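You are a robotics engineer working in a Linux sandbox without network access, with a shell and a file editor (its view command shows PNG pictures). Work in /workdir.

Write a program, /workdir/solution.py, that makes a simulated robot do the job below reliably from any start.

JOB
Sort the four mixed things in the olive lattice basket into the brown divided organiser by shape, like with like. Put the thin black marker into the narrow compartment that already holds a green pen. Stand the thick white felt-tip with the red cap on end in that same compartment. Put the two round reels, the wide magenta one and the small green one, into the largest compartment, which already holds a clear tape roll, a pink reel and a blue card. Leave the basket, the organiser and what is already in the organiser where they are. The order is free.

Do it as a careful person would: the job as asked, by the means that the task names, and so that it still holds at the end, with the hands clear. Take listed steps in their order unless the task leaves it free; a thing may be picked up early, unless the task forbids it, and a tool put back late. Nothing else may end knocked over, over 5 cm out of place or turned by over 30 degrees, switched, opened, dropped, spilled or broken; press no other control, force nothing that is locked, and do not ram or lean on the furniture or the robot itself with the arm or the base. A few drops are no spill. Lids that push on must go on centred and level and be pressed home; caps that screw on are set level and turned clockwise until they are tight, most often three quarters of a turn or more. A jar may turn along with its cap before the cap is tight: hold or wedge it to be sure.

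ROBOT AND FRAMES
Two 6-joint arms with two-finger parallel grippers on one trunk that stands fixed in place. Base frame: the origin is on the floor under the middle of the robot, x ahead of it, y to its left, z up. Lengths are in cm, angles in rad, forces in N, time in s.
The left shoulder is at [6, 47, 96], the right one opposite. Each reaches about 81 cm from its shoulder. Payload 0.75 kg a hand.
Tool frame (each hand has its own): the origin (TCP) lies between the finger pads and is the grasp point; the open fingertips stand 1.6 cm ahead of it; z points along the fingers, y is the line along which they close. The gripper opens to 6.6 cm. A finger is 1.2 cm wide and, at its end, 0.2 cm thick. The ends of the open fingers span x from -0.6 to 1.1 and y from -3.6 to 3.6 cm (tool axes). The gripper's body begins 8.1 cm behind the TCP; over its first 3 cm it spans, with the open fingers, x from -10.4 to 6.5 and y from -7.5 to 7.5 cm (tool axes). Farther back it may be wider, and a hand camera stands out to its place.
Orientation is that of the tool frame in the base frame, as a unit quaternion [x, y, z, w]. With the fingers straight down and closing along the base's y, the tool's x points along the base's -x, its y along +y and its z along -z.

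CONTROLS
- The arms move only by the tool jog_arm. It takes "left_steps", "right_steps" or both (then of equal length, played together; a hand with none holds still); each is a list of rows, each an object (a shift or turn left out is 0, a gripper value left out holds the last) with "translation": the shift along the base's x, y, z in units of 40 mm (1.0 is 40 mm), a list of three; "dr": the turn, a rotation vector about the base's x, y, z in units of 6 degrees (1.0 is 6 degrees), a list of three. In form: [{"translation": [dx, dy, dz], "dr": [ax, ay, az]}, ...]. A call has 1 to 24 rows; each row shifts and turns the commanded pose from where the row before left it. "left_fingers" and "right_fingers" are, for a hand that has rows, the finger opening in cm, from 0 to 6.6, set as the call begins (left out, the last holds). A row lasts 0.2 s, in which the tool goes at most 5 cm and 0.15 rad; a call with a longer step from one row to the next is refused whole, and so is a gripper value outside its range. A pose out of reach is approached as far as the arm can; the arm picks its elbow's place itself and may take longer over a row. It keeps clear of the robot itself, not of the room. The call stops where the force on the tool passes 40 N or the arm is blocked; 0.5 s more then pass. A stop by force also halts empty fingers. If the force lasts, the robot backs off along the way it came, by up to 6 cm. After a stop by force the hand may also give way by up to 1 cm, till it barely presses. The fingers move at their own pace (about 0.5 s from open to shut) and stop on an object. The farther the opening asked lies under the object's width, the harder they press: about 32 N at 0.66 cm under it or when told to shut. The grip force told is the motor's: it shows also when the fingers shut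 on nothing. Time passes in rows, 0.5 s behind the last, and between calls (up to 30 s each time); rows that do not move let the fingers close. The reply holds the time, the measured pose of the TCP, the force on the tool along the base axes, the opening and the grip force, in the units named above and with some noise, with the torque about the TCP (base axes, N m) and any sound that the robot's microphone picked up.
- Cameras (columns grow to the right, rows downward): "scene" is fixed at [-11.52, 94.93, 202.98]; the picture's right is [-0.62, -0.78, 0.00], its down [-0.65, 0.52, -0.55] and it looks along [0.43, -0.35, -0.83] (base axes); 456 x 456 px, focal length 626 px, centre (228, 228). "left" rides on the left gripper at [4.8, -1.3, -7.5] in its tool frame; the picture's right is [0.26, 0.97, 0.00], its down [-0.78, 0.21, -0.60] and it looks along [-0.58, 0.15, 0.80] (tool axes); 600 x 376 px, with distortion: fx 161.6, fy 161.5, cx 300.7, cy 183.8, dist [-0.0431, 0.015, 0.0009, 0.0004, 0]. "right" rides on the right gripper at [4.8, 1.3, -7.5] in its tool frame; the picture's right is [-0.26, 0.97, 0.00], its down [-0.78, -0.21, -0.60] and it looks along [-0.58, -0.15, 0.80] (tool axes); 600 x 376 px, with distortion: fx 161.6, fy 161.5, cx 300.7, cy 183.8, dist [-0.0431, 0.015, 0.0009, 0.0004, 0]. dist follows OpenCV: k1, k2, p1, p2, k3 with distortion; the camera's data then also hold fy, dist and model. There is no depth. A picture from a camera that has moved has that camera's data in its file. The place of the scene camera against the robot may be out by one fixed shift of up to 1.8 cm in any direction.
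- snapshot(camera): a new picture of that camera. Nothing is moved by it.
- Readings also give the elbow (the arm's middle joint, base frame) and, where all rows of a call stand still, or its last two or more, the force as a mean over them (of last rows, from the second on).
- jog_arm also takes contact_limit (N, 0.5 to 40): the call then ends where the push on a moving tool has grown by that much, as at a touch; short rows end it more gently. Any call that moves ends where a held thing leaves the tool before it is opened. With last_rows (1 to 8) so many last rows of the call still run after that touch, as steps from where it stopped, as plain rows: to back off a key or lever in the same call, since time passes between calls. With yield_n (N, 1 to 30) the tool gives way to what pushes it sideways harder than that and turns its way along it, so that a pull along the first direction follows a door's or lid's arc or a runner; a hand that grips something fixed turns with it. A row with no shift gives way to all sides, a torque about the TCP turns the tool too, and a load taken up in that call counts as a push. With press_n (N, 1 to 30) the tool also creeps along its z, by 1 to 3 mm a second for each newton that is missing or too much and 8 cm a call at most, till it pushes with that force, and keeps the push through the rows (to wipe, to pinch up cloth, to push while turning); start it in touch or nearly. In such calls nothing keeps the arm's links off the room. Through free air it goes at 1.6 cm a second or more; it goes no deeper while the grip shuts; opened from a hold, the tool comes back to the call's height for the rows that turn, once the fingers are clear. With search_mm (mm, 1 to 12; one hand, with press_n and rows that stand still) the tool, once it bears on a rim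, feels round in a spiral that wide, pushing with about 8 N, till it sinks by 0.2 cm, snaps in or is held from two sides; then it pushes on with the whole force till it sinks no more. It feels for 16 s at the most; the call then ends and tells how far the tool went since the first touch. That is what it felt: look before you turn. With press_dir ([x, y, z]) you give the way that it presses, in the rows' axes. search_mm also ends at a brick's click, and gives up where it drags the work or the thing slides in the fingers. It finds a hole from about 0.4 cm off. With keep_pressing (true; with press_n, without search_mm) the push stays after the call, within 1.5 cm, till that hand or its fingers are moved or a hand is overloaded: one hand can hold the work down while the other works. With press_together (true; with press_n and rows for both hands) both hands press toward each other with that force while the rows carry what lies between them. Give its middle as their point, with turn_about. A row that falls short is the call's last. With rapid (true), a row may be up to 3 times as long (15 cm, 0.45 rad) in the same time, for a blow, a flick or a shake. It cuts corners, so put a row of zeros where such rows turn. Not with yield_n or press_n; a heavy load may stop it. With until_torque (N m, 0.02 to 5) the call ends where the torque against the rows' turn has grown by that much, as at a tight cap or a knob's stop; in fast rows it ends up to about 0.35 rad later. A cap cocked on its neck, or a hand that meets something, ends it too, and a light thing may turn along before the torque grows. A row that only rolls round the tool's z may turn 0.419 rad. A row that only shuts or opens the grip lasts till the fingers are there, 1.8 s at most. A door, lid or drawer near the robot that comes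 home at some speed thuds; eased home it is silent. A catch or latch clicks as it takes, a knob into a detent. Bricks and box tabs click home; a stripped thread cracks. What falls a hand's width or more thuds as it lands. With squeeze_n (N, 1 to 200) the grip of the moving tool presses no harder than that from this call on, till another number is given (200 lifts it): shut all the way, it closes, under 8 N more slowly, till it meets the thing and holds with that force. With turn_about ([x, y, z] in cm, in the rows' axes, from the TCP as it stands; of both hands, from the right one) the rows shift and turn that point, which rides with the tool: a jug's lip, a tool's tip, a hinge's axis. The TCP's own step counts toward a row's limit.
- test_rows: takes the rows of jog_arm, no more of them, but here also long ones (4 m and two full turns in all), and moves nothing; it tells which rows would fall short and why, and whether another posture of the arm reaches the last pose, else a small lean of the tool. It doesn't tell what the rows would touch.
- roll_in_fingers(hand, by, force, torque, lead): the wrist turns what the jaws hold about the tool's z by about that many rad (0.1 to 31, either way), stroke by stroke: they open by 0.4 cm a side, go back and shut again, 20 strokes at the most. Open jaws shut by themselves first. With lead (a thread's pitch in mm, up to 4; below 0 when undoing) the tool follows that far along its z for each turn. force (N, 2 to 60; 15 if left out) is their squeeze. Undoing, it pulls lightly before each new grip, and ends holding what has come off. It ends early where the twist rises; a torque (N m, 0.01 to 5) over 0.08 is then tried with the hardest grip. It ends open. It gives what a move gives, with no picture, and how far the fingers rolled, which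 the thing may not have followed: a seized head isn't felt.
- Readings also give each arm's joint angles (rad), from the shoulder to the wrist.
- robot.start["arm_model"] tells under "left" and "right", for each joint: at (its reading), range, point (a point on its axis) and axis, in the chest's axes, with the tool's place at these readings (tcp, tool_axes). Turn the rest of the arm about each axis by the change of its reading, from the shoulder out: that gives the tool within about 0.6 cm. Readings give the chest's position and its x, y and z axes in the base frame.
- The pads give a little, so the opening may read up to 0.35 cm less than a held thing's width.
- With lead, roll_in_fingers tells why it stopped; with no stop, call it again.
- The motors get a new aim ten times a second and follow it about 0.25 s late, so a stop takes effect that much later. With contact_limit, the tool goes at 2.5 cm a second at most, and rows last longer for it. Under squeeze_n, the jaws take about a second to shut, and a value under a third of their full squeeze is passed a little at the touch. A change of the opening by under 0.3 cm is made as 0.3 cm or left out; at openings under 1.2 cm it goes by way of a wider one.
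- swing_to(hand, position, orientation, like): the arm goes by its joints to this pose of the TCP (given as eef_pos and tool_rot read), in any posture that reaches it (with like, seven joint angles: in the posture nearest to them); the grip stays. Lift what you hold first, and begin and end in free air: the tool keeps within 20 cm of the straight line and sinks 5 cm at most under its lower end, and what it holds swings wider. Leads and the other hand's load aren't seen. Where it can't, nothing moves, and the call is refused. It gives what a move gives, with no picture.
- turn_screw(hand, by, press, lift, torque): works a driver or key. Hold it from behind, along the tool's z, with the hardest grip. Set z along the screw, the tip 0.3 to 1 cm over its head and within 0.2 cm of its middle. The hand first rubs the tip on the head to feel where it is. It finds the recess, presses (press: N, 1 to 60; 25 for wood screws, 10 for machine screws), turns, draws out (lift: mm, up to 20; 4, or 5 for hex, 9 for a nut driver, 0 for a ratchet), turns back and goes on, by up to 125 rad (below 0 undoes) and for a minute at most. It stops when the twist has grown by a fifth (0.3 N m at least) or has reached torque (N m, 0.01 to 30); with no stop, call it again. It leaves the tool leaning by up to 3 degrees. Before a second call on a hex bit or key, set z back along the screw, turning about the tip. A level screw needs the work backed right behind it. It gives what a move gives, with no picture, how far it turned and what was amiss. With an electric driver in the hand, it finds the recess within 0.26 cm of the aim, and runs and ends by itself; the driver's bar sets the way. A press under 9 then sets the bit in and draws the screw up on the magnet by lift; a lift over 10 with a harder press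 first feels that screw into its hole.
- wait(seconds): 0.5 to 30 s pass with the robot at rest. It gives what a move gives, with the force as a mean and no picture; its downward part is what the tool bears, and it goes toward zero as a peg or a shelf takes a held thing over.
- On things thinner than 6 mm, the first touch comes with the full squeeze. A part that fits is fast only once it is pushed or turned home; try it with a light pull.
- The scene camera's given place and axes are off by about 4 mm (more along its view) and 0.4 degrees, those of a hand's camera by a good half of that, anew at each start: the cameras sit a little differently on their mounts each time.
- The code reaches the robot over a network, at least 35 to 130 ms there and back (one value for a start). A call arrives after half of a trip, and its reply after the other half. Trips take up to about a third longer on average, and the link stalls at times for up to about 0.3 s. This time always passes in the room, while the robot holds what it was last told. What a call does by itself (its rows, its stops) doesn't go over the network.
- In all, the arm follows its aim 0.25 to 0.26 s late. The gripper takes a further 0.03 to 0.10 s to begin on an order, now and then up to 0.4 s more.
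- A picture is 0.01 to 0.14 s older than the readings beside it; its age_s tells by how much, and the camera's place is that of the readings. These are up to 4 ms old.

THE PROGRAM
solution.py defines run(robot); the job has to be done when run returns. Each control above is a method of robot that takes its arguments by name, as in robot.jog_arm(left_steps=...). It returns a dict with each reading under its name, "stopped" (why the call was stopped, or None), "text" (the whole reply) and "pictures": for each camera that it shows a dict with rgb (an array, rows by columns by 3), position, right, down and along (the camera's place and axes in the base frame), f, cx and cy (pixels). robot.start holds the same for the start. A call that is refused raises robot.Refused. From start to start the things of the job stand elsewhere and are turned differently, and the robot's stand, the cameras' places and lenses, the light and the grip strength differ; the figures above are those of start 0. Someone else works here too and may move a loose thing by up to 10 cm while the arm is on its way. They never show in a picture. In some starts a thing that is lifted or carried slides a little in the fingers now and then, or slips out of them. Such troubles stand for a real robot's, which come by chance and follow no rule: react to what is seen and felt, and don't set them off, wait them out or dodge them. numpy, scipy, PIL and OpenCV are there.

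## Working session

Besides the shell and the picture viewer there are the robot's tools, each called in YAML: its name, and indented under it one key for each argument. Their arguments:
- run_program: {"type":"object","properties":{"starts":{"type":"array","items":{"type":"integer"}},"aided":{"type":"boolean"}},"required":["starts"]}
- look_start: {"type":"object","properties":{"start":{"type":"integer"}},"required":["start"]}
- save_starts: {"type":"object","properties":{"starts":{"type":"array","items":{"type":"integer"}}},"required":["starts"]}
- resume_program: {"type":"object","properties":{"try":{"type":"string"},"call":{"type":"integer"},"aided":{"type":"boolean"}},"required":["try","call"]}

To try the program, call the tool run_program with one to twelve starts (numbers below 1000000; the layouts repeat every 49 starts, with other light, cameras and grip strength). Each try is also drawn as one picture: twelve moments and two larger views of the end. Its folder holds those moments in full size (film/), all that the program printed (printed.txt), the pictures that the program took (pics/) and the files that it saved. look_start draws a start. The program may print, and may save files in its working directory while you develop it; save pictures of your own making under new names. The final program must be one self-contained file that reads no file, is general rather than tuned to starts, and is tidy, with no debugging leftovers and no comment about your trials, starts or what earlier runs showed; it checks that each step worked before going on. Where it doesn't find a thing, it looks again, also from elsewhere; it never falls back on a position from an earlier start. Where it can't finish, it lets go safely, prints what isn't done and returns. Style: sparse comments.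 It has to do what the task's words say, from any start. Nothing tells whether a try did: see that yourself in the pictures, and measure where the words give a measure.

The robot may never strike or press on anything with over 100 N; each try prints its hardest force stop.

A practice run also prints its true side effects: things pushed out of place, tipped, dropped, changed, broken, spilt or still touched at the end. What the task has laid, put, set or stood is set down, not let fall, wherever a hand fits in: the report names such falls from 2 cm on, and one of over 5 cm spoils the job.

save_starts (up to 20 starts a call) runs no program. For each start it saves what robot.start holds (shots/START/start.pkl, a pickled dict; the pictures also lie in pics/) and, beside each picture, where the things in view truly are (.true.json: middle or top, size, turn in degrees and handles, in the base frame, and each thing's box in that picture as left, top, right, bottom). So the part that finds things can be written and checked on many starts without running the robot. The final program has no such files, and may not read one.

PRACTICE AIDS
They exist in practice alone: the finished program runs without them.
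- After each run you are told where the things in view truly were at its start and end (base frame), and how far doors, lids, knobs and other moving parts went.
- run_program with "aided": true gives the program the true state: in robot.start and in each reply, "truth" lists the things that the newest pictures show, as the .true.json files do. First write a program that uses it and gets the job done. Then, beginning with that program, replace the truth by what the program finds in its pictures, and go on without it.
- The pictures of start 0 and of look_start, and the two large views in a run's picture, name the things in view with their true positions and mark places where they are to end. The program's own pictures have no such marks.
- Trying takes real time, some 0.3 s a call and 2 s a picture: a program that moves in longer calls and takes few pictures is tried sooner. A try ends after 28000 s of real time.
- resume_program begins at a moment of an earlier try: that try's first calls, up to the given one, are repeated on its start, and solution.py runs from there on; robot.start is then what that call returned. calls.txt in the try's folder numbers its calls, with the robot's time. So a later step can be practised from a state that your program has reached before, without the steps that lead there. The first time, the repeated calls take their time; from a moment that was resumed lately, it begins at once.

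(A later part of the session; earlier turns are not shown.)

```bash
cd /workdir && cat src/a_base.py src/b_shapes.py src/c_view.py src/e_kin.py; cat dev/debug.py dev/s.py dev/ed.py dev/build.py
```

```text
import copy
import functools
import itertools
import operator
from collections import namedtuple

import cv2
import numpy as np
from scipy.spatial.transform import Rotation

UP = np.array([0.0, 0.0, 1.0])
TABLE = 76.0
first = operator.itemgetter(0)


# ---------------------------------------------------------------- geometry

def unit(v):
    v = np.asarray(v, float)
    return v / np.maximum(np.linalg.norm(v, axis=-1, keepdims=True), 1e-9)


def rot(v):
    return cv2.Rodrigues(np.asarray(v, float))[0]


def rotvec(r):
    return Rotation.from_matrix(r).as_rotvec()


def pose(p=(0, 0, 0), r=None):
    t = np.eye(4)
    t[:3, 3] = p
    if r is not None:
        t[:3, :3] = r
    return t


def flat_pose(x, y, yaw, z=TABLE):
    return pose((x, y, z), rot(yaw * UP))


def inv(t):
    return pose(-t[:3, :3].T @ t[:3, 3], t[:3, :3].T)


def apply(t, pts):
    return np.asarray(pts, float) @ t[:3, :3].T + t[:3, 3]


def shifted(t, d):
    return pose(t[:3, 3] + d, t[:3, :3])


def nudged(t, d):
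    """t shifted by d[:3] and turned about its own origin by d[3:], in the outer axes."""
    return pose(t[:3, 3] + d[:3], rot(d[3:]) @ t[:3, :3])


def gap(a, b):
    """The d with nudged(a, d) == b."""
    return np.r_[b[:3, 3] - a[:3, 3], rotvec(b[:3, :3] @ a[:3, :3].T)]


def apart(a, b):
    return np.linalg.norm(gap(a, b) * (1, 1, 1, 5, 5, 5))


def axes(x, z):
    z = unit(z)
    x = unit(x - z * np.dot(x, z))
    return np.c_[x, np.cross(z, x), z]


def heading(a):
    return np.array([np.cos(a), np.sin(a), 0.0])


def line(a, b, step):
    a, b = np.asarray(a, float), np.asarray(b, float)
    n = max(1, int(round(np.linalg.norm(b - a) / step)))
    return a + (np.arange(n)[:, None] + 0.5) / n * (b - a)


def ring(radius, z, n=48):
    a = np.arange(n) * 2 * np.pi / n
    return np.c_[radius * np.cos(a), radius * np.sin(a), np.full(n, z)]


def at_height(poly, z):
    return np.c_[poly, np.full(len(poly), z)]


def on_level(grid, z):
    return np.dstack([grid, np.full(grid.shape[:2], z)])


def corners(lo, hi):
    return np.array(list(itertools.product(*zip(lo, hi))), float)


def sides(poly):
    return zip(poly, np.roll(poly, -1, axis=0))


def both(a, b):
    """Signed distance to the common part of two shapes that meet at a right angle."""
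    return np.hypot(np.maximum(a, 0), np.maximum(b, 0)) + np.minimum(np.maximum(a, b), 0)


def span(x, lo, hi):
    return np.maximum(lo - x, x - hi)


def polygon_gap(p, poly):
    """Signed distance to a convex anticlockwise polygon."""
    d = [(p[..., :2] - a) @ unit([b[1] - a[1], a[0] - b[0]]) for a, b in sides(np.asarray(poly, float))]
    return np.max(d, axis=0)


def box_gap(p, lo, hi):
    d = span(p, np.array(lo), np.array(hi))
    return both(both(d[..., 0], d[..., 1]), d[..., 2])


def rod_gap(p, a, b, radius):
    a, b = np.asarray(a, float), np.asarray(b, float)
    s = np.clip((p - a) @ (b - a) / np.dot(b - a, b - a), 0, 1)
    return np.linalg.norm(p - a - s[..., None] * (b - a), axis=-1) - radius


def drum_gap(p, middle, axis, radius, length):
    h = (p - middle) @ axis
    r = np.linalg.norm(p - middle - h[..., None] * axis, axis=-1)
    return both(r - radius, np.abs(h) - length / 2)


# ---------------------------------------------------------------- the gripper's shape (tool frame)

TIP = np.array([0.32, 0.0, 1.6])
# Sections of a finger: distance behind the tip, x from, x to, inner and outer y beyond half the opening.
FINGER = np.array([[0.0, -0.16, 0.80, 0.00, 0.22],
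                   [2.5, -1.02, 1.32, 0.22, 1.27],
                   [4.6, -1.74, 1.80, 0.41, 2.10],
                   [5.3, -1.98, 2.25, 0.48, 2.35],
                   [5.8, -2.15, 2.55, 0.52, 2.50],
                   [6.3, -2.35, 2.60, 0.56, 2.58],
                   [6.9, -2.45, 2.50, 0.62, 2.60],
                   [7.3, -2.00, 2.20, 0.65, 2.60],
                   [9.2, -2.00, 2.20, 0.70, 2.60]])
# Rail, motor, wrist, camera, camera stalk, bracket and the block on it.
BODY = [((-2.3, -7.6, -10.3), (2.3, 7.6, -7.5)), ((-3.4, -3.0, -14.0), (3.4, 3.0, -8.8)),
        ((-3.0, -3.8, -23.0), (3.0, 3.8, -14.0)), ((4.0, -2.5, -9.4), (6.5, 2.5, -7.1)),
        ((2.3, -1.8, -9.4), (4.0, 1.8, -8.2)), ((-6.0, -2.0, -13.6), (-3.4, 2.0, -11.2)),
        ((-10.5, -2.4, -14.2), (-6.0, 2.4, -10.0))]


def finger_sections(width, side):
    return np.array([[(x, side * (width / 2 + y), TIP[2] - d) for x, y in ((x0, y0), (x1, y0), (x1, y1), (x0, y1))]
                     for d, x0, x1, y0, y1 in FINGER])


@functools.lru_cache(maxsize=64)
def finger_points(width, step=0.45):
    pts = []
    for side in (1, -1):
        sections = finger_sections(width, side)
        for lo, hi in zip(sections, sections[1:]):
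            coarse = step * (1 if lo[0, 2] > -3.5 else 2)
            for s in np.linspace(0, 1, int(np.ceil((lo[0, 2] - hi[0, 2]) / coarse)), endpoint=False):
                loop = lo + s * (hi - lo)
                pts += [loop] + [line(a, b, 2 * coarse) for a, b in sides(loop) if np.linalg.norm(b - a) > 1]
    return np.concatenate(pts)


def body_points(step=1.3):
    pts = []
    for lo, hi in BODY:
        p = np.array(list(itertools.product(*[np.linspace(a, b, 1 + int(np.ceil((b - a) / step)))
                                              for a, b in zip(lo, hi)])))
        pts.append(p[box_gap(p, lo, hi) > -1e-6])
    return np.concatenate(pts)


BODY_POINTS = body_points()


def fingertip_edges(width):
    edges = Edges()
    for side in (1, -1):
        tip, back = finger_sections(width, side)[:2]
        for a, b in ((tip[0], tip[1]), (back[0], tip[0]), (tip[2], back[2])):
            a, b = (b, a) if side > 0 else (a, b)
            edges.add_line(a + 0.08 * (b - a), b + 0.08 * (a - b), DARK, 0.14)
    return edges


def blot(view, points, margin=3):
    """Takes the outline of a convex set of points (camera frame) out of the picture's free part."""
    points = points[points[:, 2] > 0.2]
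    if len(points) > 2:
        hull = cv2.convexHull(np.int32(np.round(view.pixels(points))))
        cv2.fillConvexPoly(view.free, hull, 0)
        cv2.polylines(view.free, [hull], True, 0, 2 * margin)


def blot_fingers(view, width, mount):
    for side in (1, -1):
        sections = finger_sections(width, side)
        for lo, hi in zip(sections, sections[1:]):
            outline = np.concatenate([line(a, b, 0.2) for loop in (lo, hi) for a, b in sides(loop)] + [lo, hi])
            blot(view, apply(inv(mount), outline))
    view.free[-36:] = 0


# ---------------------------------------------------------------- the organiser
# Its frame lies on the table under the middle of the largest compartment, x away from the pen slot.

RIM, FLOOR = 6.6, 0.6
OUTER = np.array([(-13.3, -5.1), (9.05, -5.82), (9.1, 11.52), (-12.16, 13.03)])
SLOT = np.array([(-12.16, -3.8), (-8.44, -3.99), (-8.0, 4.68), (-11.61, 4.84)])
LARGE = np.array([(-7.27, -4.01), (6.97, -4.5), (7.01, 3.87), (-6.88, 4.65)])
STICK_BINS = (np.array([(-10.45, 7.27), (-0.09, 6.71), (0.11, 10.8), (-9.8, 11.37)]),
              np.array([(0.51, 6.63), (7.91, 6.19), (7.91, 10.23), (0.71, 10.64)]))
RIBBON = np.array([(-10.43, 3.72), (-2.37, -4.86), (-1.83, -4.41), (-9.9, 4.22)])
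CARD = np.array([(-6.99, 2.65, 0.6), (-1.99, 2.22, 0.6), (-1.72, 4.96, 9.18), (-6.71, 5.11, 9.28)])
GREEN_PEN = ((-9.17, 2.03, 1.15), (-9.5, -4.27, 7.45), 0.4)
TAPE = (np.array([3.03, -0.18, 4.6]), unit([1, 0, 0]), 4.05, 2.2)
STICKS = (((5.5, 6.2, 5.5), (9.2, 10.2, 8.7)), ((-3.2, 6.6, 5.5), (1.2, 10.6, 7.9)),
          ((-10.4, 7.0, 5.5), (-8.8, 10.4, 7.2)), ((-7.8, 10.4, 5.5), (-4.6, 11.9, 8.3)))


def walls_gap(p):
    hollow = np.min([polygon_gap(p, c) for c in (SLOT, LARGE) + STICK_BINS], axis=0)
    return both(np.maximum(polygon_gap(p, OUTER), -hollow), p[..., 2] - RIM)


def ribbon_gap(p):
    return both(polygon_gap(p, RIBBON), span(p[..., 2], RIM - 0.05, RIM + 0.35))


def contents_gap(p):
    frame = pose(CARD.mean(axis=0), axes(CARD[1] - CARD[0], np.cross(CARD[1] - CARD[0], CARD[3] - CARD[0])))
    card = box_gap(apply(inv(frame), p), (-2.55, -4.55, -0.1), (2.55, 4.55, 0.1))
    return np.min([card, drum_gap(p, *TAPE), rod_gap(p, *GREEN_PEN)] + [box_gap(p, *b) for b in STICKS], axis=0)


def organiser_gap(p):
    return np.min([walls_gap(p), ribbon_gap(p), contents_gap(p)], axis=0)


def add_prism_outline(edges, poly, low, high, eye, colour):
    faces = [np.cross(np.r_[b - a, 0], UP) @ (eye - np.r_[a, 0]) > 0 for a, b in sides(poly)]
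    for i, (a, b) in enumerate(sides(poly)):
        z = low if faces[i] else high
        a, b = a + 0.8 * unit(b - a), b + 0.8 * unit(a - b)
        edges.add_line(np.r_[a, z], np.r_[b, z], colour, 0.5)


def organiser_edges(eye):
    edges = Edges()
    for hollow in (SLOT, LARGE) + STICK_BINS:
        edges.add_loop(at_height(hollow, RIM)[::-1], BRIGHT)
    edges.keep(ribbon_gap(edges.p) > 0.25)
    edges.add_loop(at_height(RIBBON, RIM + 0.03), PINK, 0.3)
    add_prism_outline(edges, OUTER, 0.2, RIM - 0.2, eye, BROWN)
    return edges.keep(unhidden(edges.p, eye, lambda p: contents_gap(p) - 0.2, start=0.0))


# ---------------------------------------------------------------- pictures and edge fitting

# Colour directions (RGB) in which a surface stands out from what lies beside it.
BRIGHT = np.array([0.33, 0.33, 0.33])
DARK = -BRIGHT
BROWN = np.array([1.0, 0.0, -1.0])
OLIVE = np.array([0.1, 0.2, -0.9])
PINK = np.array([0.7, -1.0, 0.7])
MAGENTA = np.array([0.5, -0.6, 0.6])
GREEN = np.array([-1.0, 0.9, 0.0])
RED = np.array([0.9, -0.9, 0.0])
WHITE = np.array([0.0, 0.1, 0.7])


def sample(img, uv, border=0):
    flat = np.asarray(uv, np.float32).reshape(-1, 2)
    padded = np.pad(flat, ((0, 256 - len(flat) % 256), (0, 0))).reshape(-1, 256, 2)
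    out = cv2.remap(img, padded, None, cv2.INTER_LINEAR, borderValue=[border] * 4)
    return out.reshape((-1,) + img.shape[2:])[:len(flat)].reshape(uv.shape[:-1] + img.shape[2:])


class View:
    """A picture with its lens, its place and its colour slopes."""

    def __init__(self, pic):
        self.rgb = np.asarray(pic["rgb"], np.float32)
        self.f = np.array([pic["f"], pic.get("fy", pic["f"])])
        self.centre = np.array([pic["cx"], pic["cy"]])
        self.dist = np.array(pic.get("dist", np.zeros(5)), float)
        self.given_place = pose(pic["position"], axes(np.array(pic["right"]), pic["along"]))
        self.owner = self.joints = None
        self.free = np.ones(self.rgb.shape[:2], np.float32)
        soft = cv2.GaussianBlur(self.rgb, (0, 0), 0.7)
        level = cv2.GaussianBlur(self.rgb, (0, 0), 4) + 25
        self.slope = [cv2.Sobel(soft, cv2.CV_32F, dx, 1 - dx) / (8 * level) for dx in (1, 0)]

    def attach(self, owner):
        """From now on the camera's place follows what is known of its owner."""
        self.owner, self.joints = owner, owner.joints

    @property
    def place(self):
        return self.owner.camera(self.joints) if self.owner else self.given_place

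    def hide(self, hulls, margin=2):
        for hull in hulls:
            blot(self, apply(inv(self.place), hull), margin)

    def without(self, hulls, margin=1):
        view = copy.copy(self)
        view.free = self.free.copy()
        view.hide(hulls, margin)
        return view

    def pixels(self, p):
        """Pixels of points given in the camera's own frame; far outside for those out of sight."""
        z = np.maximum(p[..., 2], 1e-3)
        x, y = p[..., 0] / z, p[..., 1] / z
        k1, k2, p1, p2, k3 = self.dist
        r = np.minimum(x * x + y * y, 7)
        g = 1 + r * (k1 + r * (k2 + r * k3))
        xy = np.stack([x * g + 2 * p1 * x * y + p2 * (r + 2 * x * x),
                       y * g + 2 * p2 * x * y + p1 * (r + 2 * y * y)], -1)
        return np.clip(self.centre + self.f * xy, -5000, 5000)

    def project(self, p):
        return self.pixels(apply(inv(self.place), p))

    def sees(self, p):
        return sample(self.free, self.project(p)) > 0.99


class Edges:
    """Points on a model's edges. Seen from the camera, the coloured side lies left of the tangent."""

    def __init__(self):
        self.p, self.t, self.colour = np.zeros((3, 0, 3))

    def add(self, p, t, colour):
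        self.p = np.r_[self.p, p]
        self.t = np.r_[self.t, np.broadcast_to(unit(t), p.shape)]
        self.colour = np.r_[self.colour, np.broadcast_to(colour, p.shape)]

    def add_facing(self, p, t, inward, eye, colour):
        left = np.sum(np.cross(eye - p, t) * inward, axis=1, keepdims=True)
        self.add(p, np.where(left > 0, 1, -1) * t, colour)

    def add_line(self, a, b, colour, step=0.4):
        self.add(line(a, b, step), np.subtract(b, a), colour)

    def add_loop(self, poly, colour, step=0.4):
        for a, b in sides(poly):
            self.add_line(a, b, colour, step)

    def keep(self, mask):
        self.p, self.t, self.colour = self.p[mask], self.t[mask], self.colour[mask]
        return self


def unhidden(p, eye, gap_of, reach=12.0, start=0.6, depth=0.08):
    """Which points have a line of sight to the eye past the solid with signed distance gap_of."""
    way = eye - p
    s = np.minimum(np.arange(start, reach, 0.3)[None], np.linalg.norm(way, axis=1)[:, None])
    return gap_of(p[:, None] + s[..., None] * unit(way)[:, None]).min(axis=1, initial=9) > -depth


def edge_profiles(view, edges, to_camera, offsets):
    uv = view.pixels(apply(to_camera, edges.p))
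    t = unit(view.pixels(apply(to_camera, edges.p + 0.05 * edges.t)) - uv)
    normal = np.c_[t[:, 1], -t[:, 0]]
    spots = uv[:, None] + offsets[None, :, None] * normal[:, None]
    slope = sum(sample(g, spots) * normal[:, None, i:i + 1] for i, g in enumerate(view.slope))
    strength = np.einsum("nkc,nc->nk", slope, edges.colour) * (sample(view.free, spots) > 0.5)
    return uv, normal, strength


def settle(view, edges, placing, sigma, d, reaches, roughness):
    """Draws the model's edges onto the picture's; placing(d) takes the model to the camera's frame."""
    info = np.diag(sigma ** -2.0)
    rows = np.arange(len(edges.p))
    for reach in reaches:
        step = max(0.5, reach / 8)
        offsets = np.arange(-2 * reach - step, 2 * reach + step + 1e-6, step)
        uv, normal, s = edge_profiles(view, edges, placing(d), offsets)
        mid = s[:, 1:-1]
        worth = np.where((mid >= s[:, :-2]) & (mid > s[:, 2:]), np.minimum(mid, 0.1 + 0.3 * mid), 0)
        k = np.argmax(worth * np.exp(-0.5 * (offsets[1:-1] / reach) ** 2), axis=1) + 1
        a, b, c = s[rows, k - 1], s[rows, k], s[rows, k + 1]
        miss = offsets[k] + step * np.clip(0.5 * (a - c) / np.minimum(a - 2 * b + c, -1e-6), -1, 1)
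        trust = np.clip((worth[rows, k - 1] - 0.015) / 0.06, 0, 1)
        jac = np.stack([np.sum((view.pixels(apply(placing(d + 1e-3 * e), edges.p)) - uv) * normal, 1) / 1e-3
                        for e in np.eye(len(d))], 1)
        scale = max(0.6 * roughness, 0.4 * reach)
        move = np.zeros(len(d))
        for width in (2.5 * scale, 1.5 * scale, scale):
            w = trust / (1 + ((miss - jac @ move) / width) ** 2) ** 2 / (2 * scale) ** 2
            info = jac.T @ (jac * w[:, None]) + np.diag(sigma ** -2.0)
            move = np.linalg.solve(info, jac.T @ (w * miss) - d / sigma ** 2)
        d = d + move
    return d, np.linalg.inv(info)


def edge_match(view, edges, to_camera):
    """The share of the model's edges that the picture bears out."""
    s = edge_profiles(view, edges, to_camera, np.array([-0.7, 0, 0.7]))[2].max(axis=1)
    return float(np.mean(np.clip(s / 0.08, 0, 1)))


def fit(view, edges_from, placing, sigma, tries=1, reach=4.0, roughness=1.0):
    """Best placing(d) within the spread sigma. Returns d, the match (0 to 1) and d's covariance."""
    sigma = np.asarray(sigma, float)

    def visible(d):
        edges = edges_from(inv(placing(d))[:3, 3])
        if len(edges.p):
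            edges.keep(sample(view.free, view.pixels(apply(placing(d), edges.p))) > 0.99)
        return edges

    def merit(edges, d):
        return edge_match(view, edges, placing(d)) - 0.004 * np.sum((d / sigma) ** 2)

    zero = np.zeros(len(sigma))
    edges = visible(zero)
    if len(edges.p) < 8:
        return zero, 0.0, np.diag(sigma ** 2)
    starts = [zero] + list(np.random.default_rng(0).normal(size=(tries - 1, len(sigma))) * sigma * 0.8)
    found = [settle(view, edges, placing, sigma, d, reach * np.array([1.5, 1, 0.7, 0.5, 0.4]), 1)[0] for d in starts]
    results = []
    for d in sorted(found, key=lambda d: -merit(edges, d))[:3]:
        edges = visible(d)
        if len(edges.p) >= 8:
            d, cov = settle(view, edges, placing, sigma, d, roughness * np.array([2, 1.5, 1.5, 1, 1]), roughness)
            results.append((merit(edges, d), d, edge_match(view, edges, placing(d)), cov))
    return max(results, key=lambda r: r[0])[1:] if results else (zero, 0.0, np.diag(sigma ** 2))


# ---------------------------------------------------------------- the arms' kinematics
# Joints: turn, shoulder, elbow, forearm roll, wrist bend, tool roll. The wrist always bends the same way.

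UPPER_ARM, UPPER_ARM_SLANT, FOREARM, HAND = np.hypot(6, 30), np.arctan2(6, 30), 30.0, 20.0
LOWEST = np.array([-2.0, -1.81, 0.2, -3.05, 0.2, -3.05])
HIGHEST = np.array([2.0, 1.22, 2.75, 3.05, 2.0, 3.05])


def turn_z(a):
    c, s = np.cos(a), np.sin(a)
    return np.array([[c, -s, 0], [s, c, 0], [0, 0, 1]])


def turn_y(a):
    c, s = np.cos(a), np.sin(a)
    return np.array([[c, 0, s], [0, 1, 0], [-s, 0, c]])


def forward(shoulder, q):
    plane = turn_z(q[0])
    forearm = plane @ turn_y(q[1] + q[2])
    wrist = shoulder + UPPER_ARM * (plane @ turn_y(q[1] + UPPER_ARM_SLANT))[:, 2] + FOREARM * forearm[:, 2]
    tool = forearm @ turn_z(q[3]) @ turn_y(q[4]) @ turn_z(q[5])
    return pose(wrist + HAND * tool[:, 2], tool)


def backward(shoulder, tool):
    wrist = tool[:3, 3] - HAND * tool[:3, 2] - shoulder
    d = np.linalg.norm(wrist)
    turn, slope = np.arctan2(wrist[1], wrist[0]), np.arctan2(np.hypot(wrist[0], wrist[1]), wrist[2])
    upper = slope - np.arccos(np.clip((UPPER_ARM ** 2 + d * d - FOREARM ** 2) / (2 * UPPER_ARM * d), -1, 1))
    lower = slope + np.arccos(np.clip((FOREARM ** 2 + d * d - UPPER_ARM ** 2) / (2 * FOREARM * d), -1, 1))
    m = (turn_z(turn) @ turn_y(lower)).T @ tool[:3, :3]
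    return np.array([turn, upper - UPPER_ARM_SLANT, lower - upper + UPPER_ARM_SLANT, np.arctan2(m[1, 2], m[0, 2]),
                     np.arccos(np.clip(m[2, 2], -1, 1)), np.arctan2(m[2, 1], -m[2, 0])])


def joint_room(q):
    """How far the joints are from their limits and from the stretched or straight-wristed arm."""
    return float(np.min(np.minimum(q - LOWEST - (0, 0, 0.2, 0, 0, 0), HIGHEST - q)))




# ================================================================ debug only
import time as _time, os as _os, traceback as _tb
np.set_printoptions(precision=2, suppress=True, linewidth=170)
_D = {"n": 0, "im": None, "view": None, "truth": {}, "clock": 0, "calls": 0, "log": open("debug.txt", "w"), "forces": open("forces.txt", "w"), "arms": {}, "force": np.zeros(3)}
_NAMES = {'magenta reel': 'magenta ribbon reel', 'green reel': 'green thread reel', 'white felt-tip': 'marker pen', 'black marker': 'black marker'}
def _say(*a):
    print("%5.0f c%d" % (_D["clock"], _D["calls"]), *a, file=_D["log"], flush=True)
_print = print
def print(*a, **k):
    if not k: _say("PRINT", *a)
    import sys
    if not k and sys.exc_info()[0] and not isinstance(sys.exc_info()[1], Trouble): _say(_tb.format_exc())
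    _print(*a, **k)
def _flush():
    if _D["im"] is not None:
        cv2.imwrite("v%03d.jpg" % _D["n"], _D["im"], [cv2.IMWRITE_JPEG_QUALITY, 88])
def _draw(view, item, X, col):
    if view is not _D["view"]: return
    E = item.edges(inv(X)[:3, 3])
    if not len(E.p): return
    uv, n, s = edge_profiles(view, E, X, np.array([-.7, 0, .7]))
    for q, k in zip(uv, s.max(1)):
        if abs(q).max() < 1000:
            c = (col if k > .04 else (0, 0, 255)) if sample(view.free, q[None])[0] > .9 else (255, 128, 0)
            cv2.circle(_D["im"], tuple(np.int32(((q + .5) * 2 - .5) * 8)), 6, c, -1, shift=3)
def _wrap(cls, name, after):
    f = getattr(cls, name)
    def g(*a, **k):
        t = _time.process_time()
        try: r = f(*a, **k)
        except Trouble as e:
            _say(name, "TROUBLE", e); raise
        after(r, _time.process_time() - t, *a, **k); return r
    setattr(cls, name, g)
def _true(item):
    x = _D["truth"].get(_NAMES.get(item.name, ""))
    if x is None or "centre" not in x: return ""
    return "true %s yaw %s tilt %s" % (x["centre"], x.get("yaw"), x.get("tilt"))
def _err(item, at):
    x = _D["truth"].get(_NAMES.get(item.name, ""))
    if x is None or "centre" not in x: return ""
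    out = "err %s" % (at[:3, 3] - x["centre"])
    if isinstance(item, Pen): out += " tilt %.1f/%s" % (np.degrees(np.arcsin(abs(at[2, 2]))), x.get("tilt"))
    else: out += " tilt %.1f/%s" % (np.degrees(np.arccos(min(1, abs(at[2, 2])))), x.get("tilt"))
    return out
def _view(r, dt, v, owner):
    _flush(); _D["n"] += 1; _D["view"] = v
    _D["im"] = cv2.resize(v.rgb[:, :, ::-1].astype(np.uint8), None, fx=2, fy=2, interpolation=cv2.INTER_CUBIC)
    _say("VIEW", _D["n"], owner.name, owner.tool()[:3, 3] if owner.name != "scene" else "")
_wrap(View, "attach", _view)
_M = []
_wrap(Room, "assess", lambda r, dt, *a, **k: _M.append(None if r[0] is None else round(float(r[0]), 2)))
def _tracked(name):
    def after(r, dt, room, view, item, *a, **k):
        if item.pose is not None and r: _draw(view, item, inv(view.place) @ item.pose, (0, 255, 0))
        _say("  ", name, item.name, r, _M[:8], item.pose[:3, 3] if item.pose is not None else None, _err(item, item.pose) if item.pose is not None else "",
             "off %s" % np.degrees(view.owner.offset) if view.joints is not None else "", "%.1fs" % dt); _M.clear()
    return after
for _n in ("track", "find_thing", "find_container", "find_settled"): _wrap(Room, _n, _tracked(_n))
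def _held(r, dt, room, view, arm):
    free = view.free; view.free = _D["free"]
    _draw(view, arm.held, inv(arm.mount) @ arm.hold, (0, 255, 255))
    m = edge_match(view, (lambda E: E.keep(sample(view.free, view.pixels(apply(inv(arm.mount) @ arm.hold, E.p))) > .99))(arm.held.edges(apply(inv(arm.hold), arm.mount[:3, 3]))), inv(arm.mount) @ arm.hold)
    view.free = free
    _say("   held", arm.hold_seen, "%.2f" % m, _D.pop("fits", ""), "was", _D["hold"][:3, 3], _D["hold"][:3, 2], "now", arm.hold[:3, 3], arm.hold[:3, 2], "w %.2f" % arm.width, _err(arm.held, arm.tool() @ arm.hold))
_wrap(Arm, "fit_hold", lambda r, dt, arm, view, thing, hold, *a: _D.setdefault("fits", []).append("%.2f/%.2f" % (r[0], np.linalg.norm(r[1][:3, 3] - hold[:3, 3]))))
_see = Room.see_held
def _see2(room, view, arm):
    _D["free"] = view.free.copy(); _D["hold"] = arm.hold; return _see(room, view, arm)
Room.see_held = _see2
_wrap(Room, "see_held", _held)
_wrap(Arm, "__init__", lambda r, dt, arm, *a: _D["arms"].update({arm.name: arm}))
_follow = Arm.follow
def _follow2(arm, *a, **k):
    _D["moves"] = _D.get("moves", 0) + 1; return _follow(arm, *a, **k)
Arm.follow = _follow2
def _reach(r, dt, arm, tool, *a, **k):
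    _say("   reach z %.1f" % tool[2, 3], "left", r, "rot %.1f" % np.degrees(np.linalg.norm(gap(arm.tool(), tool)[3:])), "n", _D.get("moves"), "lag", (1000 * (arm.joints - arm.aim)).astype(int), "F %.0f q3 %.2f" % (np.linalg.norm(_D["force"]), arm.joints[2])); _D["moves"] = 0
_wrap(Arm, "reach", _reach)
_wrap(Arm, "fingers", lambda r, dt, arm, w: _say("   fingers %.2f -> %.2f" % (w, arm.width)))
_wrap(Job, "travel", lambda r, dt, job, arm, goal: (_say("TRAVEL", arm.name, goal[:3, 3], "z", goal[:3, 2], "q", arm.joints, "left", gap(arm.tool(), goal)[:3]), _D.update(moves=0)))
_wrap(Job, "take", lambda r, dt, job, arm, thing, grip: _say("TAKEN", thing.name))
_wrap(Job, "let_go", lambda r, dt, job, arm, *a: _say("LET GO", apply(inv(job.room.organiser.pose) @ arm.tool(), TIP), _D.pop("fits", "")))
_wrap(Job, "check", lambda r, dt, job: _say("CHECK", [(t.tint, _local(_NAMES[t.name])) for t in job.room.things if t in job.placed]))
_wrap(Job, "descend", lambda r, dt, *a: _say("DESCEND", r))
_wrap(Room, "spots", lambda r, dt, room, view, thing, *a: _M.append("c" + "/".join("%.2f" % s[0] for s in r)))
_plan = Lowering.plan
def _plan2(self, arm, hold, width, shortlist=8):
    r = _plan(self, arm, hold, width, shortlist)
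    if shortlist == 8: _say("PLAN cost %.1f" % r.cost, *(("tilt %.0f" % np.degrees(np.arccos(-r.turn[2, 2])), "z", r.turn[:, 2], r.places[[0, 5, 9, -1]].round(1).tolist()) if r.turn is not None else ()))
    return r
Lowering.plan = _plan2
_best = best_grip
def best_grip(room, thing, lowering=None, *a):
    t = _time.process_time(); r = _best(room, thing, lowering, *a)
    if not a: _say("GRIP", thing.name, "%.1f" % r[0], *((r[1].name, r[2].tool[:3, 3], "z", r[2].tool[:3, 2], r[2].opening) if r[1] else ()), "%.1fs" % (_time.process_time() - t))
    return r
_lay = best_layby
def best_layby(*a):
    t = _time.process_time(); r = _lay(*a); _say("LAYBY %.1f" % r[0], None if r[1] is None else r[1][:3, 3], "%.1fs" % (_time.process_time() - t)); return r
class _Robot:
    def __init__(self, robot): self._r = robot; self.start = robot.start; self.Refused = robot.Refused
    def __getattr__(self, name):
        f = getattr(self._r, name)
        def g(**k):
            r = f(**k); _D["calls"] += 1; _D["clock"] = r.get("clock", _D["clock"])
            if name == "snapshot": _D["truth"] = {x["name"]: x for x in r.get("truth") or []}; _watch(None)
            if name == "jog_arm":
                h = "left" if "left_steps" in k else "right"
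                _D["force"] = np.array(r[h + "_ft_force"])
                _print(_D["calls"], h, *r[h + "_joint angles"], *r[h + "_ft_force"], *r[h + "_ft_torque"], *_D["arms"][h].aim, file=_D["forces"], flush=True)
            if r.get("stopped"): _say("STOPPED", r["stopped"], r["text"][-600:] if "force" not in r["stopped"] else "")
            extra = [l for l in r.get("text", "").split("\n") if "sound" in l.lower() or "heard" in l.lower()]
            if extra: _say("SOUND", extra)
            return r
        return g
_run = run
def run(robot):
    try: _run(_Robot(robot))
    except Exception:
        _say(_tb.format_exc()); _print(_tb.format_exc())
    finally: _flush(); _say("END")
import pickle as _pk
_ARM = ("offset", "lag", "aim", "synced", "mount", "mount_fits", "given_mount", "hold", "hold_seen", "home", "looked_from")
def _dump(job, tag):
    r = job.room
    s = {"poses": [i.pose for i in r.items], "cov": r.belief.cov, "scene": r.scene.place, "clutter": np.float16(r.clutter), "top": np.float16(r.top),
         "arms": [dict({k: getattr(a, k) for k in _ARM}, held=a.held and a.held.name) for a in r.arms], "done": [t.name for t in job.placed]}
    _pk.dump(s, open("state_c%d.pkl" % _D["calls"], "wb")); _say("STATE", tag)
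def _restore(robot, s):
    st = dict(robot.start); st["pictures"] = {}
    for c in ("left", "right", "scene"): st["pictures"].update(robot.snapshot(camera=c)["pictures"])
    robot.start = st; job = Job(robot); r = job.room
    for i, p in zip(r.items, s["poses"]): i.pose = p
    r.belief.cov, r.scene.place, r.clutter = s["cov"], s["scene"], np.float64(s["clutter"]); r.top = np.float64(s.get("top", r.clutter))
    for a, x in zip(r.arms, s["arms"]):
        a.__dict__.update(x); a.held = next((t for t in r.things if t.name == x["held"]), None)
    job.placed = {t for t in r.things if t.name in s["done"]}
    return job
def _before(name):
    f = getattr(Job, name)
    def g(job, *a, **k):
        _dump(job, name); return f(job, *a, **k)
    setattr(Job, name, g)
for _n in ("sort_one", "stow", "let_go", "check"): _before(_n)
def _local(name):
    T = _D["truth"]; o = _D.get("org"); p = T.get(name)
    if o is None or p is None: return None
    a = np.radians(o["yaw"]); c = np.array(o.get("top", o.get("centre")))
    return np.round((np.array(p["centre"]) - c) @ rot(a * UP), 2), "yaw", (p["yaw"] - o["yaw"] + 180) % 360 - 180, "tilt", p.get("tilt")
def _watch(room, *a):
    T = _D["truth"]
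    _D["org"] = T.get("organiser big compartment", _D.get("org"))
    for n in ("organiser big compartment", "olive lattice basket", "green pen", "pink ribbon", "blue card sheet", "narrow tape roll"):
        if n in T:
            c = np.array(T[n].get("centre", T[n].get("top")))
            if n in _D.setdefault("was", {}) and np.abs(c - _D["was"][n]).max() > 0.15: _say("   MOVED", n, c - _D["was"][n]); _D["was"][n] = c
            _D["was"].setdefault(n, c)
import sys,glob,re
for d in sorted(glob.glob('/workdir/runs/%s*'%sys.argv[1])):
    try: L=open(d+'/debug.txt').read().split('\n')
    except FileNotFoundError: print(d,'no log'); continue
    print('==',d.split('/')[-1])
    checks=[l for l in L if ' CHECK' in l]; last=None
    for l in L:
        if re.search('PRINT|STOPPED|SOUND|MOVED|DESCEND False|LAYBY|held False|Error|File "|END$',l) and 'DESCEND True' not in l or (checks and l is checks[-1]):
            print(re.sub(r'array\(|\)|\'|  +',' ',l)[:260].replace('  ',' '))
def sub(p,a,b):
    s=open(p).read(); assert s.count(a)==1,(p,a,s.count(a)); open(p,'w').write(s.replace(a,b))
def between(p,a,b,new):
    s=open(p).read(); i=s.index(a); j=s.index(b,i) if b else len(s); open(p,'w').write(s[:i]+new+s[j:])
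A,B,C,D,K,F,G,H,R,P,J=['/workdir/src/'+n+'.py' for n in 'a_base b_shapes c_view d_items e_kin f_belief g_search h_arm i_room j_plan k_job'.split()]
import glob,sys
s=''.join(open(f).read() for f in sorted(glob.glob('/workdir/src/*.py')))
if 'debug' in sys.argv: s+=open('/workdir/dev/debug.py').read()
open('/workdir/solution.py','w').write(s)
compile(s,'solution.py','exec');print(len(s.split('\n')),'lines')
```

```bash
cd /workdir && grep -n "" runs/018_start11/debug.txt | sed -n 1,90p | cut -c1-230; sed -n 1,22p runs/018_start11/forces.txt | cut -c1-200
```

```text
1:    0 c1 VIEW 1 scene 
2:    0 c1    find_container organiser True [0.91, 0.51, 0.5, 0.43] [ 38.01 -63.25  76.  ]   4.4s
3:    0 c1    find_container basket True [0.96, 0.67, 0.66, 0.6] [ 63.88 -48.04  76.  ]   1.0s
4:   13 c3 TRAVEL right [ 38.06 -63.18  95.  ] z [ 0. -0. -1.] q [-0.47  0.05  1.87  0.    1.22  0.  ] left [ 0.17 -0.14 -0.28]
5:   13 c4 VIEW 2 right [ 37.9  -63.04  95.24]
6:   13 c4    track organiser True [0.48, 0.95] [ 37.19 -64.4   76.  ]  off [ 0.46 -0.1  -0.08  0.11  2.05  0.17] 0.5s
7:   17 c5 TRAVEL right [ 59.91 -47.97  95.  ] z [ 0.2  -0.   -0.98] q [-0.03  0.54  1.19  0.    1.2  -0.01] left [ 0.17 -0.04  0.5 ]
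8:   17 c6 VIEW 3 right [ 59.77 -47.9   94.5 ]
9:   17 c6    track basket True [0.99] [ 63.44 -48.27  76.  ]  off [ 0.85  0.3  -0.35  0.41  1.92  1.97] 0.1s
10:   17 c6 STATE sort_one
11:   19 c7 TRAVEL right [ 59.47 -48.19  95.  ] z [ 0.2  -0.   -0.98] q [-0.04  0.52  1.23 -0.01  1.18 -0.03] left [0.04 0.09 0.79]
12:   19 c8 VIEW 4 right [ 59.43 -48.28  94.21]
13:   19 c8    track basket True [0.99] [ 63.41 -48.29  76.  ]  off [ 0.87  0.38 -0.37  0.4   1.97  1.98] 0.1s
14:   19 c8    find_thing magenta reel True ['c0.82', 1.0] [ 58.62 -48.56  77.1 ] err [-0.28  1.14 -0.  ] tilt 0.0/0 off [ 0.9   0.36 -0.37  0.41  2.03  2.02] 0.1s
15:   19 c8    track magenta reel True [1.0] [ 58.6  -48.55  77.1 ] err [-0.3   1.15 -0.  ] tilt 0.0/0 off [ 0.89  0.35 -0.37  0.42  2.07  2.02] 0.1s
16:   19 c8    find_thing green reel True ['c0.82', 1.0] [ 61.65 -43.72  77.3 ] err [-0.25  1.18 -0.  ] tilt 0.0/0 off [ 0.95  0.37 -0.4   0.44  2.04  2.11] 0.1s
17:   19 c8    find_thing white felt-tip True ['c0.87/0.12', 0.45, 0.96, 0.28, 0.18] [ 64.89 -49.76  77.2 ] err [-0.21  1.14  0.  ] tilt 0.0/0 off [ 0.93  0.39 -0.41  0.42  2.05  2.19] 0.4s
18:   19 c8    find_thing black marker True ['c0.51/0.42/0.33/0.30', 0.89, 0.56, 0.72, 0.55] [ 67.52 -52.47  76.83] err [-0.38  1.23  0.03] tilt 0.0/0 off [ 0.92  0.34 -0.35  0.43  2.13  2.27] 0.4s
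19:   19 c8 GRIP magenta reel 3.6 right [ 57.06 -47.28  78.6 ] z [ 0. -0. -1.] 3.05 16.5s
20:   40 c9 TRAVEL right [ 57.06 -47.28  85.6 ] z [ 0. -0. -1.] q [-0.02  0.65  1.29 -0.01  1.16 -1.09] left [-0.01 -0.05  0.35]
21:   42 c10    fingers 3.05 -> 3.00
22:   44 c12    reach z 85.6 left [-0.34  0.   -0.28] rot 0.1 n 2 lag [ 5  9 -5 -3 -2  1] F 4 q3 1.26
23:   44 c13 VIEW 5 right [ 57.41 -47.35  85.87]
24:   44 c13    track magenta reel True [1.0] [ 58.52 -48.54  77.1 ] err [-0.38  1.16 -0.  ] tilt 0.0/0 off [ 1.01  0.18 -0.4   0.51  2.27  2.15] 0.1s
25:   44 c13    track basket True [0.9, 0.95] [ 63.24 -48.26  76.01]  off [ 1.03  0.3  -0.47  0.52  2.39  1.85] 0.2s
26:   44 c13    track green reel True [0.96] [ 61.41 -43.76  77.29] err [-0.49  1.14 -0.01] tilt 0.0/0 off [ 0.92  0.28 -0.48  0.73  2.4   1.74] 0.1s
27:   44 c13    track white felt-tip True [1.0] [ 64.72 -49.75  77.2 ] err [-0.38  1.15 -0.  ] tilt 0.0/0 off [ 0.94  0.27 -0.48  0.68  2.44  1.71] 0.1s
28:   47 c14    reach z 81.6 left [ 0.22  0.14 -0.03] rot 0.6 n 1 lag [ 0  6 -6  3  8 -7] F 7 q3 1.33
29:   47 c15 VIEW 6 right [ 56.77 -47.49  81.6 ]
30:   47 c15    track magenta reel True [0.99] [ 58.43 -48.56  77.09] err [-0.47  1.14 -0.01] tilt 0.0/0 off [ 1.    0.23 -0.48  0.64  2.51  1.67] 0.1s
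31:   50 c17    reach z 80.0 left [ 0.07 -0.04  0.06] rot 0.4 n 2 lag [ 0  9  9  0 -2 -1] F 15 q3 1.34
32:   52 c19    reach z 78.6 left [-0.02 -0.01  0.07] rot 0.6 n 2 lag [ 0  5 -1 -1  4 -4] F 7 q3 1.36
33:   53 c20 STOPPED stopped in row 1 (right hand): the force on the tool passed its limit at 40 N (the readings are from after the stop); the commanded pose is now the measured one 
34:   53 c20 fingers TROUBLE the arm was stopped (stopped in row 1 (right hand): the force on the tool passed its limit at 40 N (the readings are from after the stop); the commanded pose is now the measured one)
35:   53 c20 take TROUBLE the arm was stopped (stopped in row 1 (right hand): the force on the tool passed its limit at 40 N (the readings are from after the stop); the commanded pose is now the measured one)
36:   53 c20 PRINT Note: the arm was stopped (stopped in row 1 (right hand): the force on the tool passed its limit at 40 N (the readings are from after the stop); the commanded pose is now the measured one).
37:   56 c21    reach z 84.6 left [-0.53  0.01 -0.85] rot 1.4 n 1 lag [ 1 36  0 -3 -5  2] F 10 q3 1.31
38:   56 c21 STATE sort_one
39:   60 c23 TRAVEL right [ 56.44 -48.5   95.  ] z [ 0.1 -0.  -1. ] q [-0.05  0.48  1.29 -0.01  1.26 -0.03] left [0.33 0.19 0.95]
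40:   62 c24 SOUND ['heard: thud']
41:   62 c24    fingers 6.60 -> 6.61
42:   62 c25 VIEW 7 right [ 56.15 -48.71  94.23]
43:   62 c25    track basket True [0.98] [ 63.19 -48.27  76.01]  off [ 1.01  0.33 -0.4   0.48  2.54  1.79] 0.1s
44:   62 c25    track magenta reel True [0.14, 0.98] [ 60.53 -48.13  77.09] err [-0.57  1.17 -0.01] tilt 0.0/180 off [ 0.98  0.26 -0.33  0.47  2.63  1.75] 0.2s
45:   62 c25    track green reel True [0.37, 0.99] [ 61.63 -41.98  77.29] err [-0.57  1.02 -0.01] tilt 0.0/0 off [ 0.88  0.25 -0.31  0.44  2.61  1.64] 0.2s
46:   62 c25    track white felt-tip True [0.76, 0.97] [ 65.1  -50.33  77.2 ] err [-0.5   1.07 -0.1 ] tilt 0.0/36 off [ 0.91  0.23 -0.3   0.44  2.65  1.67] 0.2s
47:   62 c25    track black marker True [0.92] [ 67.3  -52.54  76.83] err [-0.6   1.26  0.03] tilt 0.0/0 off [ 0.92  0.22 -0.3   0.41  2.6   1.56] 0.1s
48:   62 c25 GRIP magenta reel 3.6 right [ 58.64 -47.89  78.59] z [ 0.  0. -1.] 3.05 13.4s
49:   80 c26 TRAVEL right [ 58.64 -47.89  85.59] z [ 0.  0. -1.] q [-0.04  0.7   1.18 -0.01  1.21 -1.61] left [-0.01  0.16 -0.06]
50:   82 c27    fingers 3.05 -> 3.00
51:   82 c27    reach z 85.6 left [0.01 0.05 0.04] rot 0.3 n 0 lag [ 1  4 11 -1  0  4] F 16 q3 1.18
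52:   82 c28 VIEW 8 right [ 58.7  -48.01  85.53]
53:   82 c28    track magenta reel True [1.0] [ 60.53 -48.21  77.09] err [-0.57  1.09 -0.01] tilt 0.0/180 off [ 0.94  0.03 -0.34  0.33  2.91  1.57] 0.1s
54:   82 c28    track basket True [0.92] [ 63.06 -48.37  76.02]  off [ 1.02  0.16 -0.39  0.31  2.85  1.85] 0.1s
55:   82 c28    track green reel True [0.95] [ 61.59 -41.95  77.29] err [-0.61  1.05 -0.01] tilt 0.0/0 off [ 0.99  0.16 -0.41  0.42  2.85  2.24] 0.1s
56:   82 c28    track white felt-tip True [0.94] [ 65.09 -50.36  77.19] err [-0.51  1.04 -0.11] tilt 0.0/36 off [ 1.03  0.14 -0.41  0.33  2.86  2.26] 0.1s
57:   84 c29    reach z 81.6 left [ 0.19 -0.05  0.19] rot 0.4 n 1 lag [ 1  3  3 -2  0  5] F 5 q3 1.23
58:   84 c30 VIEW 9 right [ 58.52 -47.89  81.37]
59:   84 c30    track magenta reel True [0.99] [ 60.52 -48.18  77.08] err [-0.58  1.12 -0.02] tilt 0.0/180 off [ 1.1   0.06 -0.38  0.26  2.93  2.38] 0.1s
60:   87 c32    reach z 80.0 left [ 0.03 -0.06  0.02] rot 0.7 n 2 lag [ 1 11 11 -1  0  3] F 2 q3 1.22
61:   91 c35    reach z 78.6 left [-0.03 -0.08  0.11] rot 0.6 n 3 lag [ 1  7 15  0 -9  1] F 19 q3 1.25
62:   92 c36    fingers 0.00 -> 1.86
63:   95 c37    reach z 85.6 left [ 0.02 -0.06  0.08] rot 0.2 n 1 lag [ 1 51 14 -1 -7  1] F 10 q3 1.18
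64:   95 c38 VIEW 10 right [ 58.68 -47.85  85.49]
65:   95 c38    held True 0.95 ['0.58/0.08', '0.93/0.38'] was [ 0.4  -1.9   1.39] [-0.  0. -1.] now [ 0.05 -2.04  1.45] [ 0.21  0.03 -0.98] w 1.86 err [-0.49  1.3  -0.06] tilt 12.1/180
66:   95 c38 TAKEN magenta reel
67:   95 c38 STATE stow
68:   95 c38 PLAN cost 2.1 tilt 11 z [-0.14  0.14 -0.98] [[-2.0, 0.6, 11.3], [-1.9, 0.6, 9.1], [-1.6, 0.5, 7.3], [-2.2, -0.7, 3.2]]
69:  105 c40 TRAVEL right [ 38.36 -60.57  89.14] z [ 0.1   0.17 -0.98] q [-0.53  0.12  2.02  0.24  0.96 -0.16] left [-0.15  0.09 -0.09]
70:  105 c41 VIEW 11 right [ 38.53 -60.64  89.2 ]
71:  105 c41    held True 0.86 ['0.86/0.06', '0.97/0.17'] was [ 0.05 -2.04  1.45] [ 0.21  0.03 -0.98] now [ 0.06 -2.08  1.4 ] [ 0.2   0.04 -0.98] w 1.86 err [-0.3   0.47 -0.1 ] tilt 15.1/169
72:  105 c41    track organiser True [0.94] [ 37.24 -64.07  76.  ]  off [ 1.07  0.21 -0.64 -0.06  2.78  2.51] 0.2s
73:  110 c45    reach z 89.1 left [ 0.17 -0.23  0.1 ] rot 1.6 n 4 lag [ 1 12  0  0 -2  0] F 2 q3 2.03
74:  113 c47    reach z 86.9 left [0.01 0.06 0.05] rot 0.4 n 2 lag [ 4  5 -3 -4  4  4] F 6 q3 2.07
75:  113 c48 VIEW 12 right [ 38.36 -60.63  86.78]
76:  113 c48    held True 0.93 ['0.93/0.03', '1.00/0.18'] was [ 0.06 -2.08  1.4 ] [ 0.2   0.04 -0.98] now [ 0.07 -2.09  1.37] [ 0.2   0.04 -0.98] w 1.86 err [-0.2   0.17 -0.08] tilt 14.5/169
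77:  113 c48    track organiser True [0.91] [ 37.24 -64.11  76.  ]  off [ 1.15  0.29 -0.69 -0.16  2.88  2.51] 0.2s
78:  113 c48    reach z 86.8 left [ 0.01 -0.01  0.08] rot 0.2 n 0 lag [ 5  6 -4 -5  5  6] F 6 q3 2.07
79:  116 c50    reach z 85.9 left [0.01 0.09 0.02] rot 0.1 n 2 lag [ 5  5  8 -6 -4  4] F 12 q3 2.07
80:  117 c51    reach z 85.0 left [-0.    0.08 -0.12] rot 0.3 n 1 lag [ 3  1  2 -3 -1 -1] F 7 q3 2.08
81:  117 c52 VIEW 13 right [ 38.32 -60.97  85.13]
82:  117 c52    held True 1.00 ['0.92/0.02', '1.00/0.19'] was [ 0.07 -2.09  1.37] [ 0.2   0.04 -0.98] now [ 0.22 -1.98  1.4 ] [ 0.05  0.03 -1.  ] w 1.86 err [-0.2   0.4  -0.03] tilt 10.0/169
83:  117 c52    track organiser True [0.9] [ 37.26 -64.1   76.  ]  off [ 1.11  0.29 -0.66 -0.29  2.91  2.51] 0.2s
84:  119 c53    reach z 85.9 left [0.13 0.03 0.17] rot 1.4 n 1 lag [ -1   4  13   1 -10  -3] F 13 q3 2.05
85:  120 c54    reach z 86.8 left [-0.04  0.02  0.1 ] rot 3.5 n 1 lag [ 1  8 10 -3 -9  1] F 13 q3 2.00
86:  123 c56    reach z 89.1 left [ 0.06  0.02 -0.09] rot 1.0 n 2 lag [ 0 38 -1 -3  1  2] F 15 q3 2.05
87:  123 c56 DESCEND False
88:  123 c57 VIEW 14 right [ 38.36 -60.63  89.17]
89:  123 c57    held True 0.94 ['0.94/0.02', '0.97/0.14'] was [ 0.22 -1.98  1.4 ] [ 0.05  0.03 -1.  ] now [ 0.22 -1.98  1.42] [ 0.05  0.03 -1.  ] w 1.86 err [-0.35  0.34 -0.11] tilt 10.2/169
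90:  123 c57    track organiser True [0.94] [ 37.25 -64.07  75.99]  off [ 1.12  0.26 -0.56 -0.02  2.71  2.34] 0.2s
3 right -0.466 0.051 0.0 1.873 0.0 1.216 0.0 -11.4 5.4 -1.3 0.14 0.43 0.05 -0.4634928348450906 0.056710715970524274 1.8572508267490475 0.005000000000000008 1.2046311108702212 0.0050000000000000695
5 right -0.026 0.536 0.0 1.192 0.0 1.197 -0.007 -19.9 0.3 -3.2 -0.11 -0.19 0.0 -0.02356191241091776 0.533633113086617 1.17502233561332 0.00300462857673754 1.1962328770711876 -0.007891957282395126
7 right -0.038 0.517 0.0 1.227 -0.009 1.178 -0.033 25.2 -0.2 0.4 -0.01 0.42 -0.06 -0.0409466930574786 0.4692764144563871 1.2273322597268455 -0.011178640638379794 1.1699620787048994 -0.0353526626774298
9 right -0.019 0.651 0.0 1.29 -0.012 1.162 -1.091 -7.5 -0.2 1.6 -0.03 -0.37 0.03 -0.01908075127376352 0.6443647728128603 1.2854884899864902 -0.011178640638379794 1.1655777242094592 -1.0946845201337763
10 right -0.019 0.653 0.0 1.29 -0.012 1.162 -1.093 0.6 -0.8 4.1 0.09 -0.01 -0.06 -0.01908075127376352 0.6443647728128603 1.2854884899864902 -0.011178640638379794 1.1655777242094592 -1.0946845201337763
11 right -0.019 0.654 0.0 1.264 -0.009 1.183 -1.091 -20.0 1.1 0.6 -0.13 -0.43 0.06 -0.02419488029872702 0.6443647728128603 1.2569797517256178 -0.005235098172099297 1.1846012773564136 -1.09468452013377
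12 right -0.021 0.654 0.0 1.262 -0.009 1.187 -1.093 -2.0 0.9 2.9 0.03 -0.41 -0.06 -0.02653615437971765 0.6443647728128603 1.267511976436465 -0.005235098172099297 1.189195979793705 -1.0946845201337763
14 right -0.026 0.703 0.0 1.33 -0.01 1.08 -1.086 3.3 0.9 6.3 0.1 0.45 0.0 -0.02653615437971765 0.6964359764610373 1.3362754352028559 -0.013015029669492452 1.0719765595469037 -1.0782620193021022
16 right -0.024 0.733 0.0 1.34 -0.014 1.03 -1.077 3.2 -1.0 5.5 0.12 0.43 -0.02 -0.024061735247230192 0.723168529121837 1.3473522300775955 -0.013015029669492452 1.0227448879637446 -1.0753740025476861
17 right -0.024 0.733 0.0 1.337 -0.009 1.038 -1.087 -15.0 0.1 2.0 -0.11 -0.41 0.06 -0.024061735247230192 0.723168529121837 1.3279006157143687 -0.008143436905446283 1.040332607288683 -1.085297418491104
18 right -0.024 0.75 0.0 1.349 -0.009 1.004 -1.087 2.5 -0.8 5.9 -0.08 0.43 0.04 -0.024061735247230192 0.7445426276528798 1.3539619270919905 -0.008143436905446283 0.9933387694405955 -1.0814952004878726
19 right -0.024 0.75 0.0 1.358 -0.01 0.984 -1.086 3.9 0.0 5.6 0.09 0.49 0.02 -0.024061735247230192 0.7445426276528798 1.3599130248116915 -0.008143436905446283 0.9798953537164722 -1.0814952004878726
20 right -0.024 0.75 0.0 1.356 -0.009 0.988 -1.084 0.2 0.7 0.8 -0.09 0.31 -0.01 -0.024061735247230192 0.7445426276528798 1.3599130248116915 -0.008143436905446283 0.9798953537164722 -1.0814952004878726
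21 right -0.023 0.642 0.0 1.306 -0.012 1.122 -1.082 0.7 -0.3 -10.0 0.04 -0.47 0.0 -0.024 0.605519026114813 1.3066237223812156 -0.009 1.1273665915080584 -1.084
23 right -0.052 0.478 0.0 1.292 -0.009 1.258 -0.031 0.1 0.0 -8.6 0.01 -0.41 0.04 -0.05263171780960359 0.42831202555834 1.2835483808791022 -0.009 1.2598065648077679 -0.023728962837096745
24 right -0.052 0.476 0.0 1.288 -0.009 1.262 -0.024 7.9 -0.2 -4.4 -0.07 -0.16 -0.05 -0.05263171780960359 0.42831202555834 1.2835483808791022 -0.009 1.2598065648077679 -0.023728962837096745
26 right -0.035 0.703 0.0 1.183 -0.01 1.208 -1.607 -8.7 -0.5 2.5 0.04 0.46 -0.07 -0.03403304802776046 0.7002421364578866 1.1718410412748919 -0.009 1.2081878872638807 -1.6134977705103875
27 right -0.033 0.705 0.0 1.183 -0.01 1.208 -1.609 -16.1 -0.4 2.2 0.08 0.13 -0.07 -0.03403304802776046 0.7002421364578866 1.1718410412748919 -0.009 1.2081878872638807 -1.6134977705103875
29 right -0.033 0.763 0.0 1.227 -0.007 1.112 -1.628 2.6 0.3 4.8 -0.07 0.44 0.0 -0.03403304802776046 0.7592891372801044 1.223743651349206 -0.004421282638067423 1.1122165520356928 -1.6335383720078391
31 right -0.035 0.796 0.0 1.229 -0.005 1.086 -1.63 -10.0 1.2 5.1 -0.09 0.45 0.04 -0.03642994675995078 0.7847234033570604 1.228772684685832 -0.0012397660657174321 1.075487030018124 -1.6335383720078391
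32 right -0.035 0.796 0.0 1.218 -0.003 1.093 -1.63 -0.9 0.6 2.0 -0.07 0.43 -0.01 -0.03642994675995078 0.7847234033570604 1.206343887321836 -0.0012397660657174321 1.0937610821538084 -1.6335383720078391
33 right -0.035 0.806 0.0 1.236 -0.005 1.042 -1.63 2.8 -0.9 5.7 0.1 0.41 -0.01 -0.03642994675995078 0.8007828141368595 1.237634312373152 -0.0012397660657174321 1.0352997776442796 -1.6335383720078391
```

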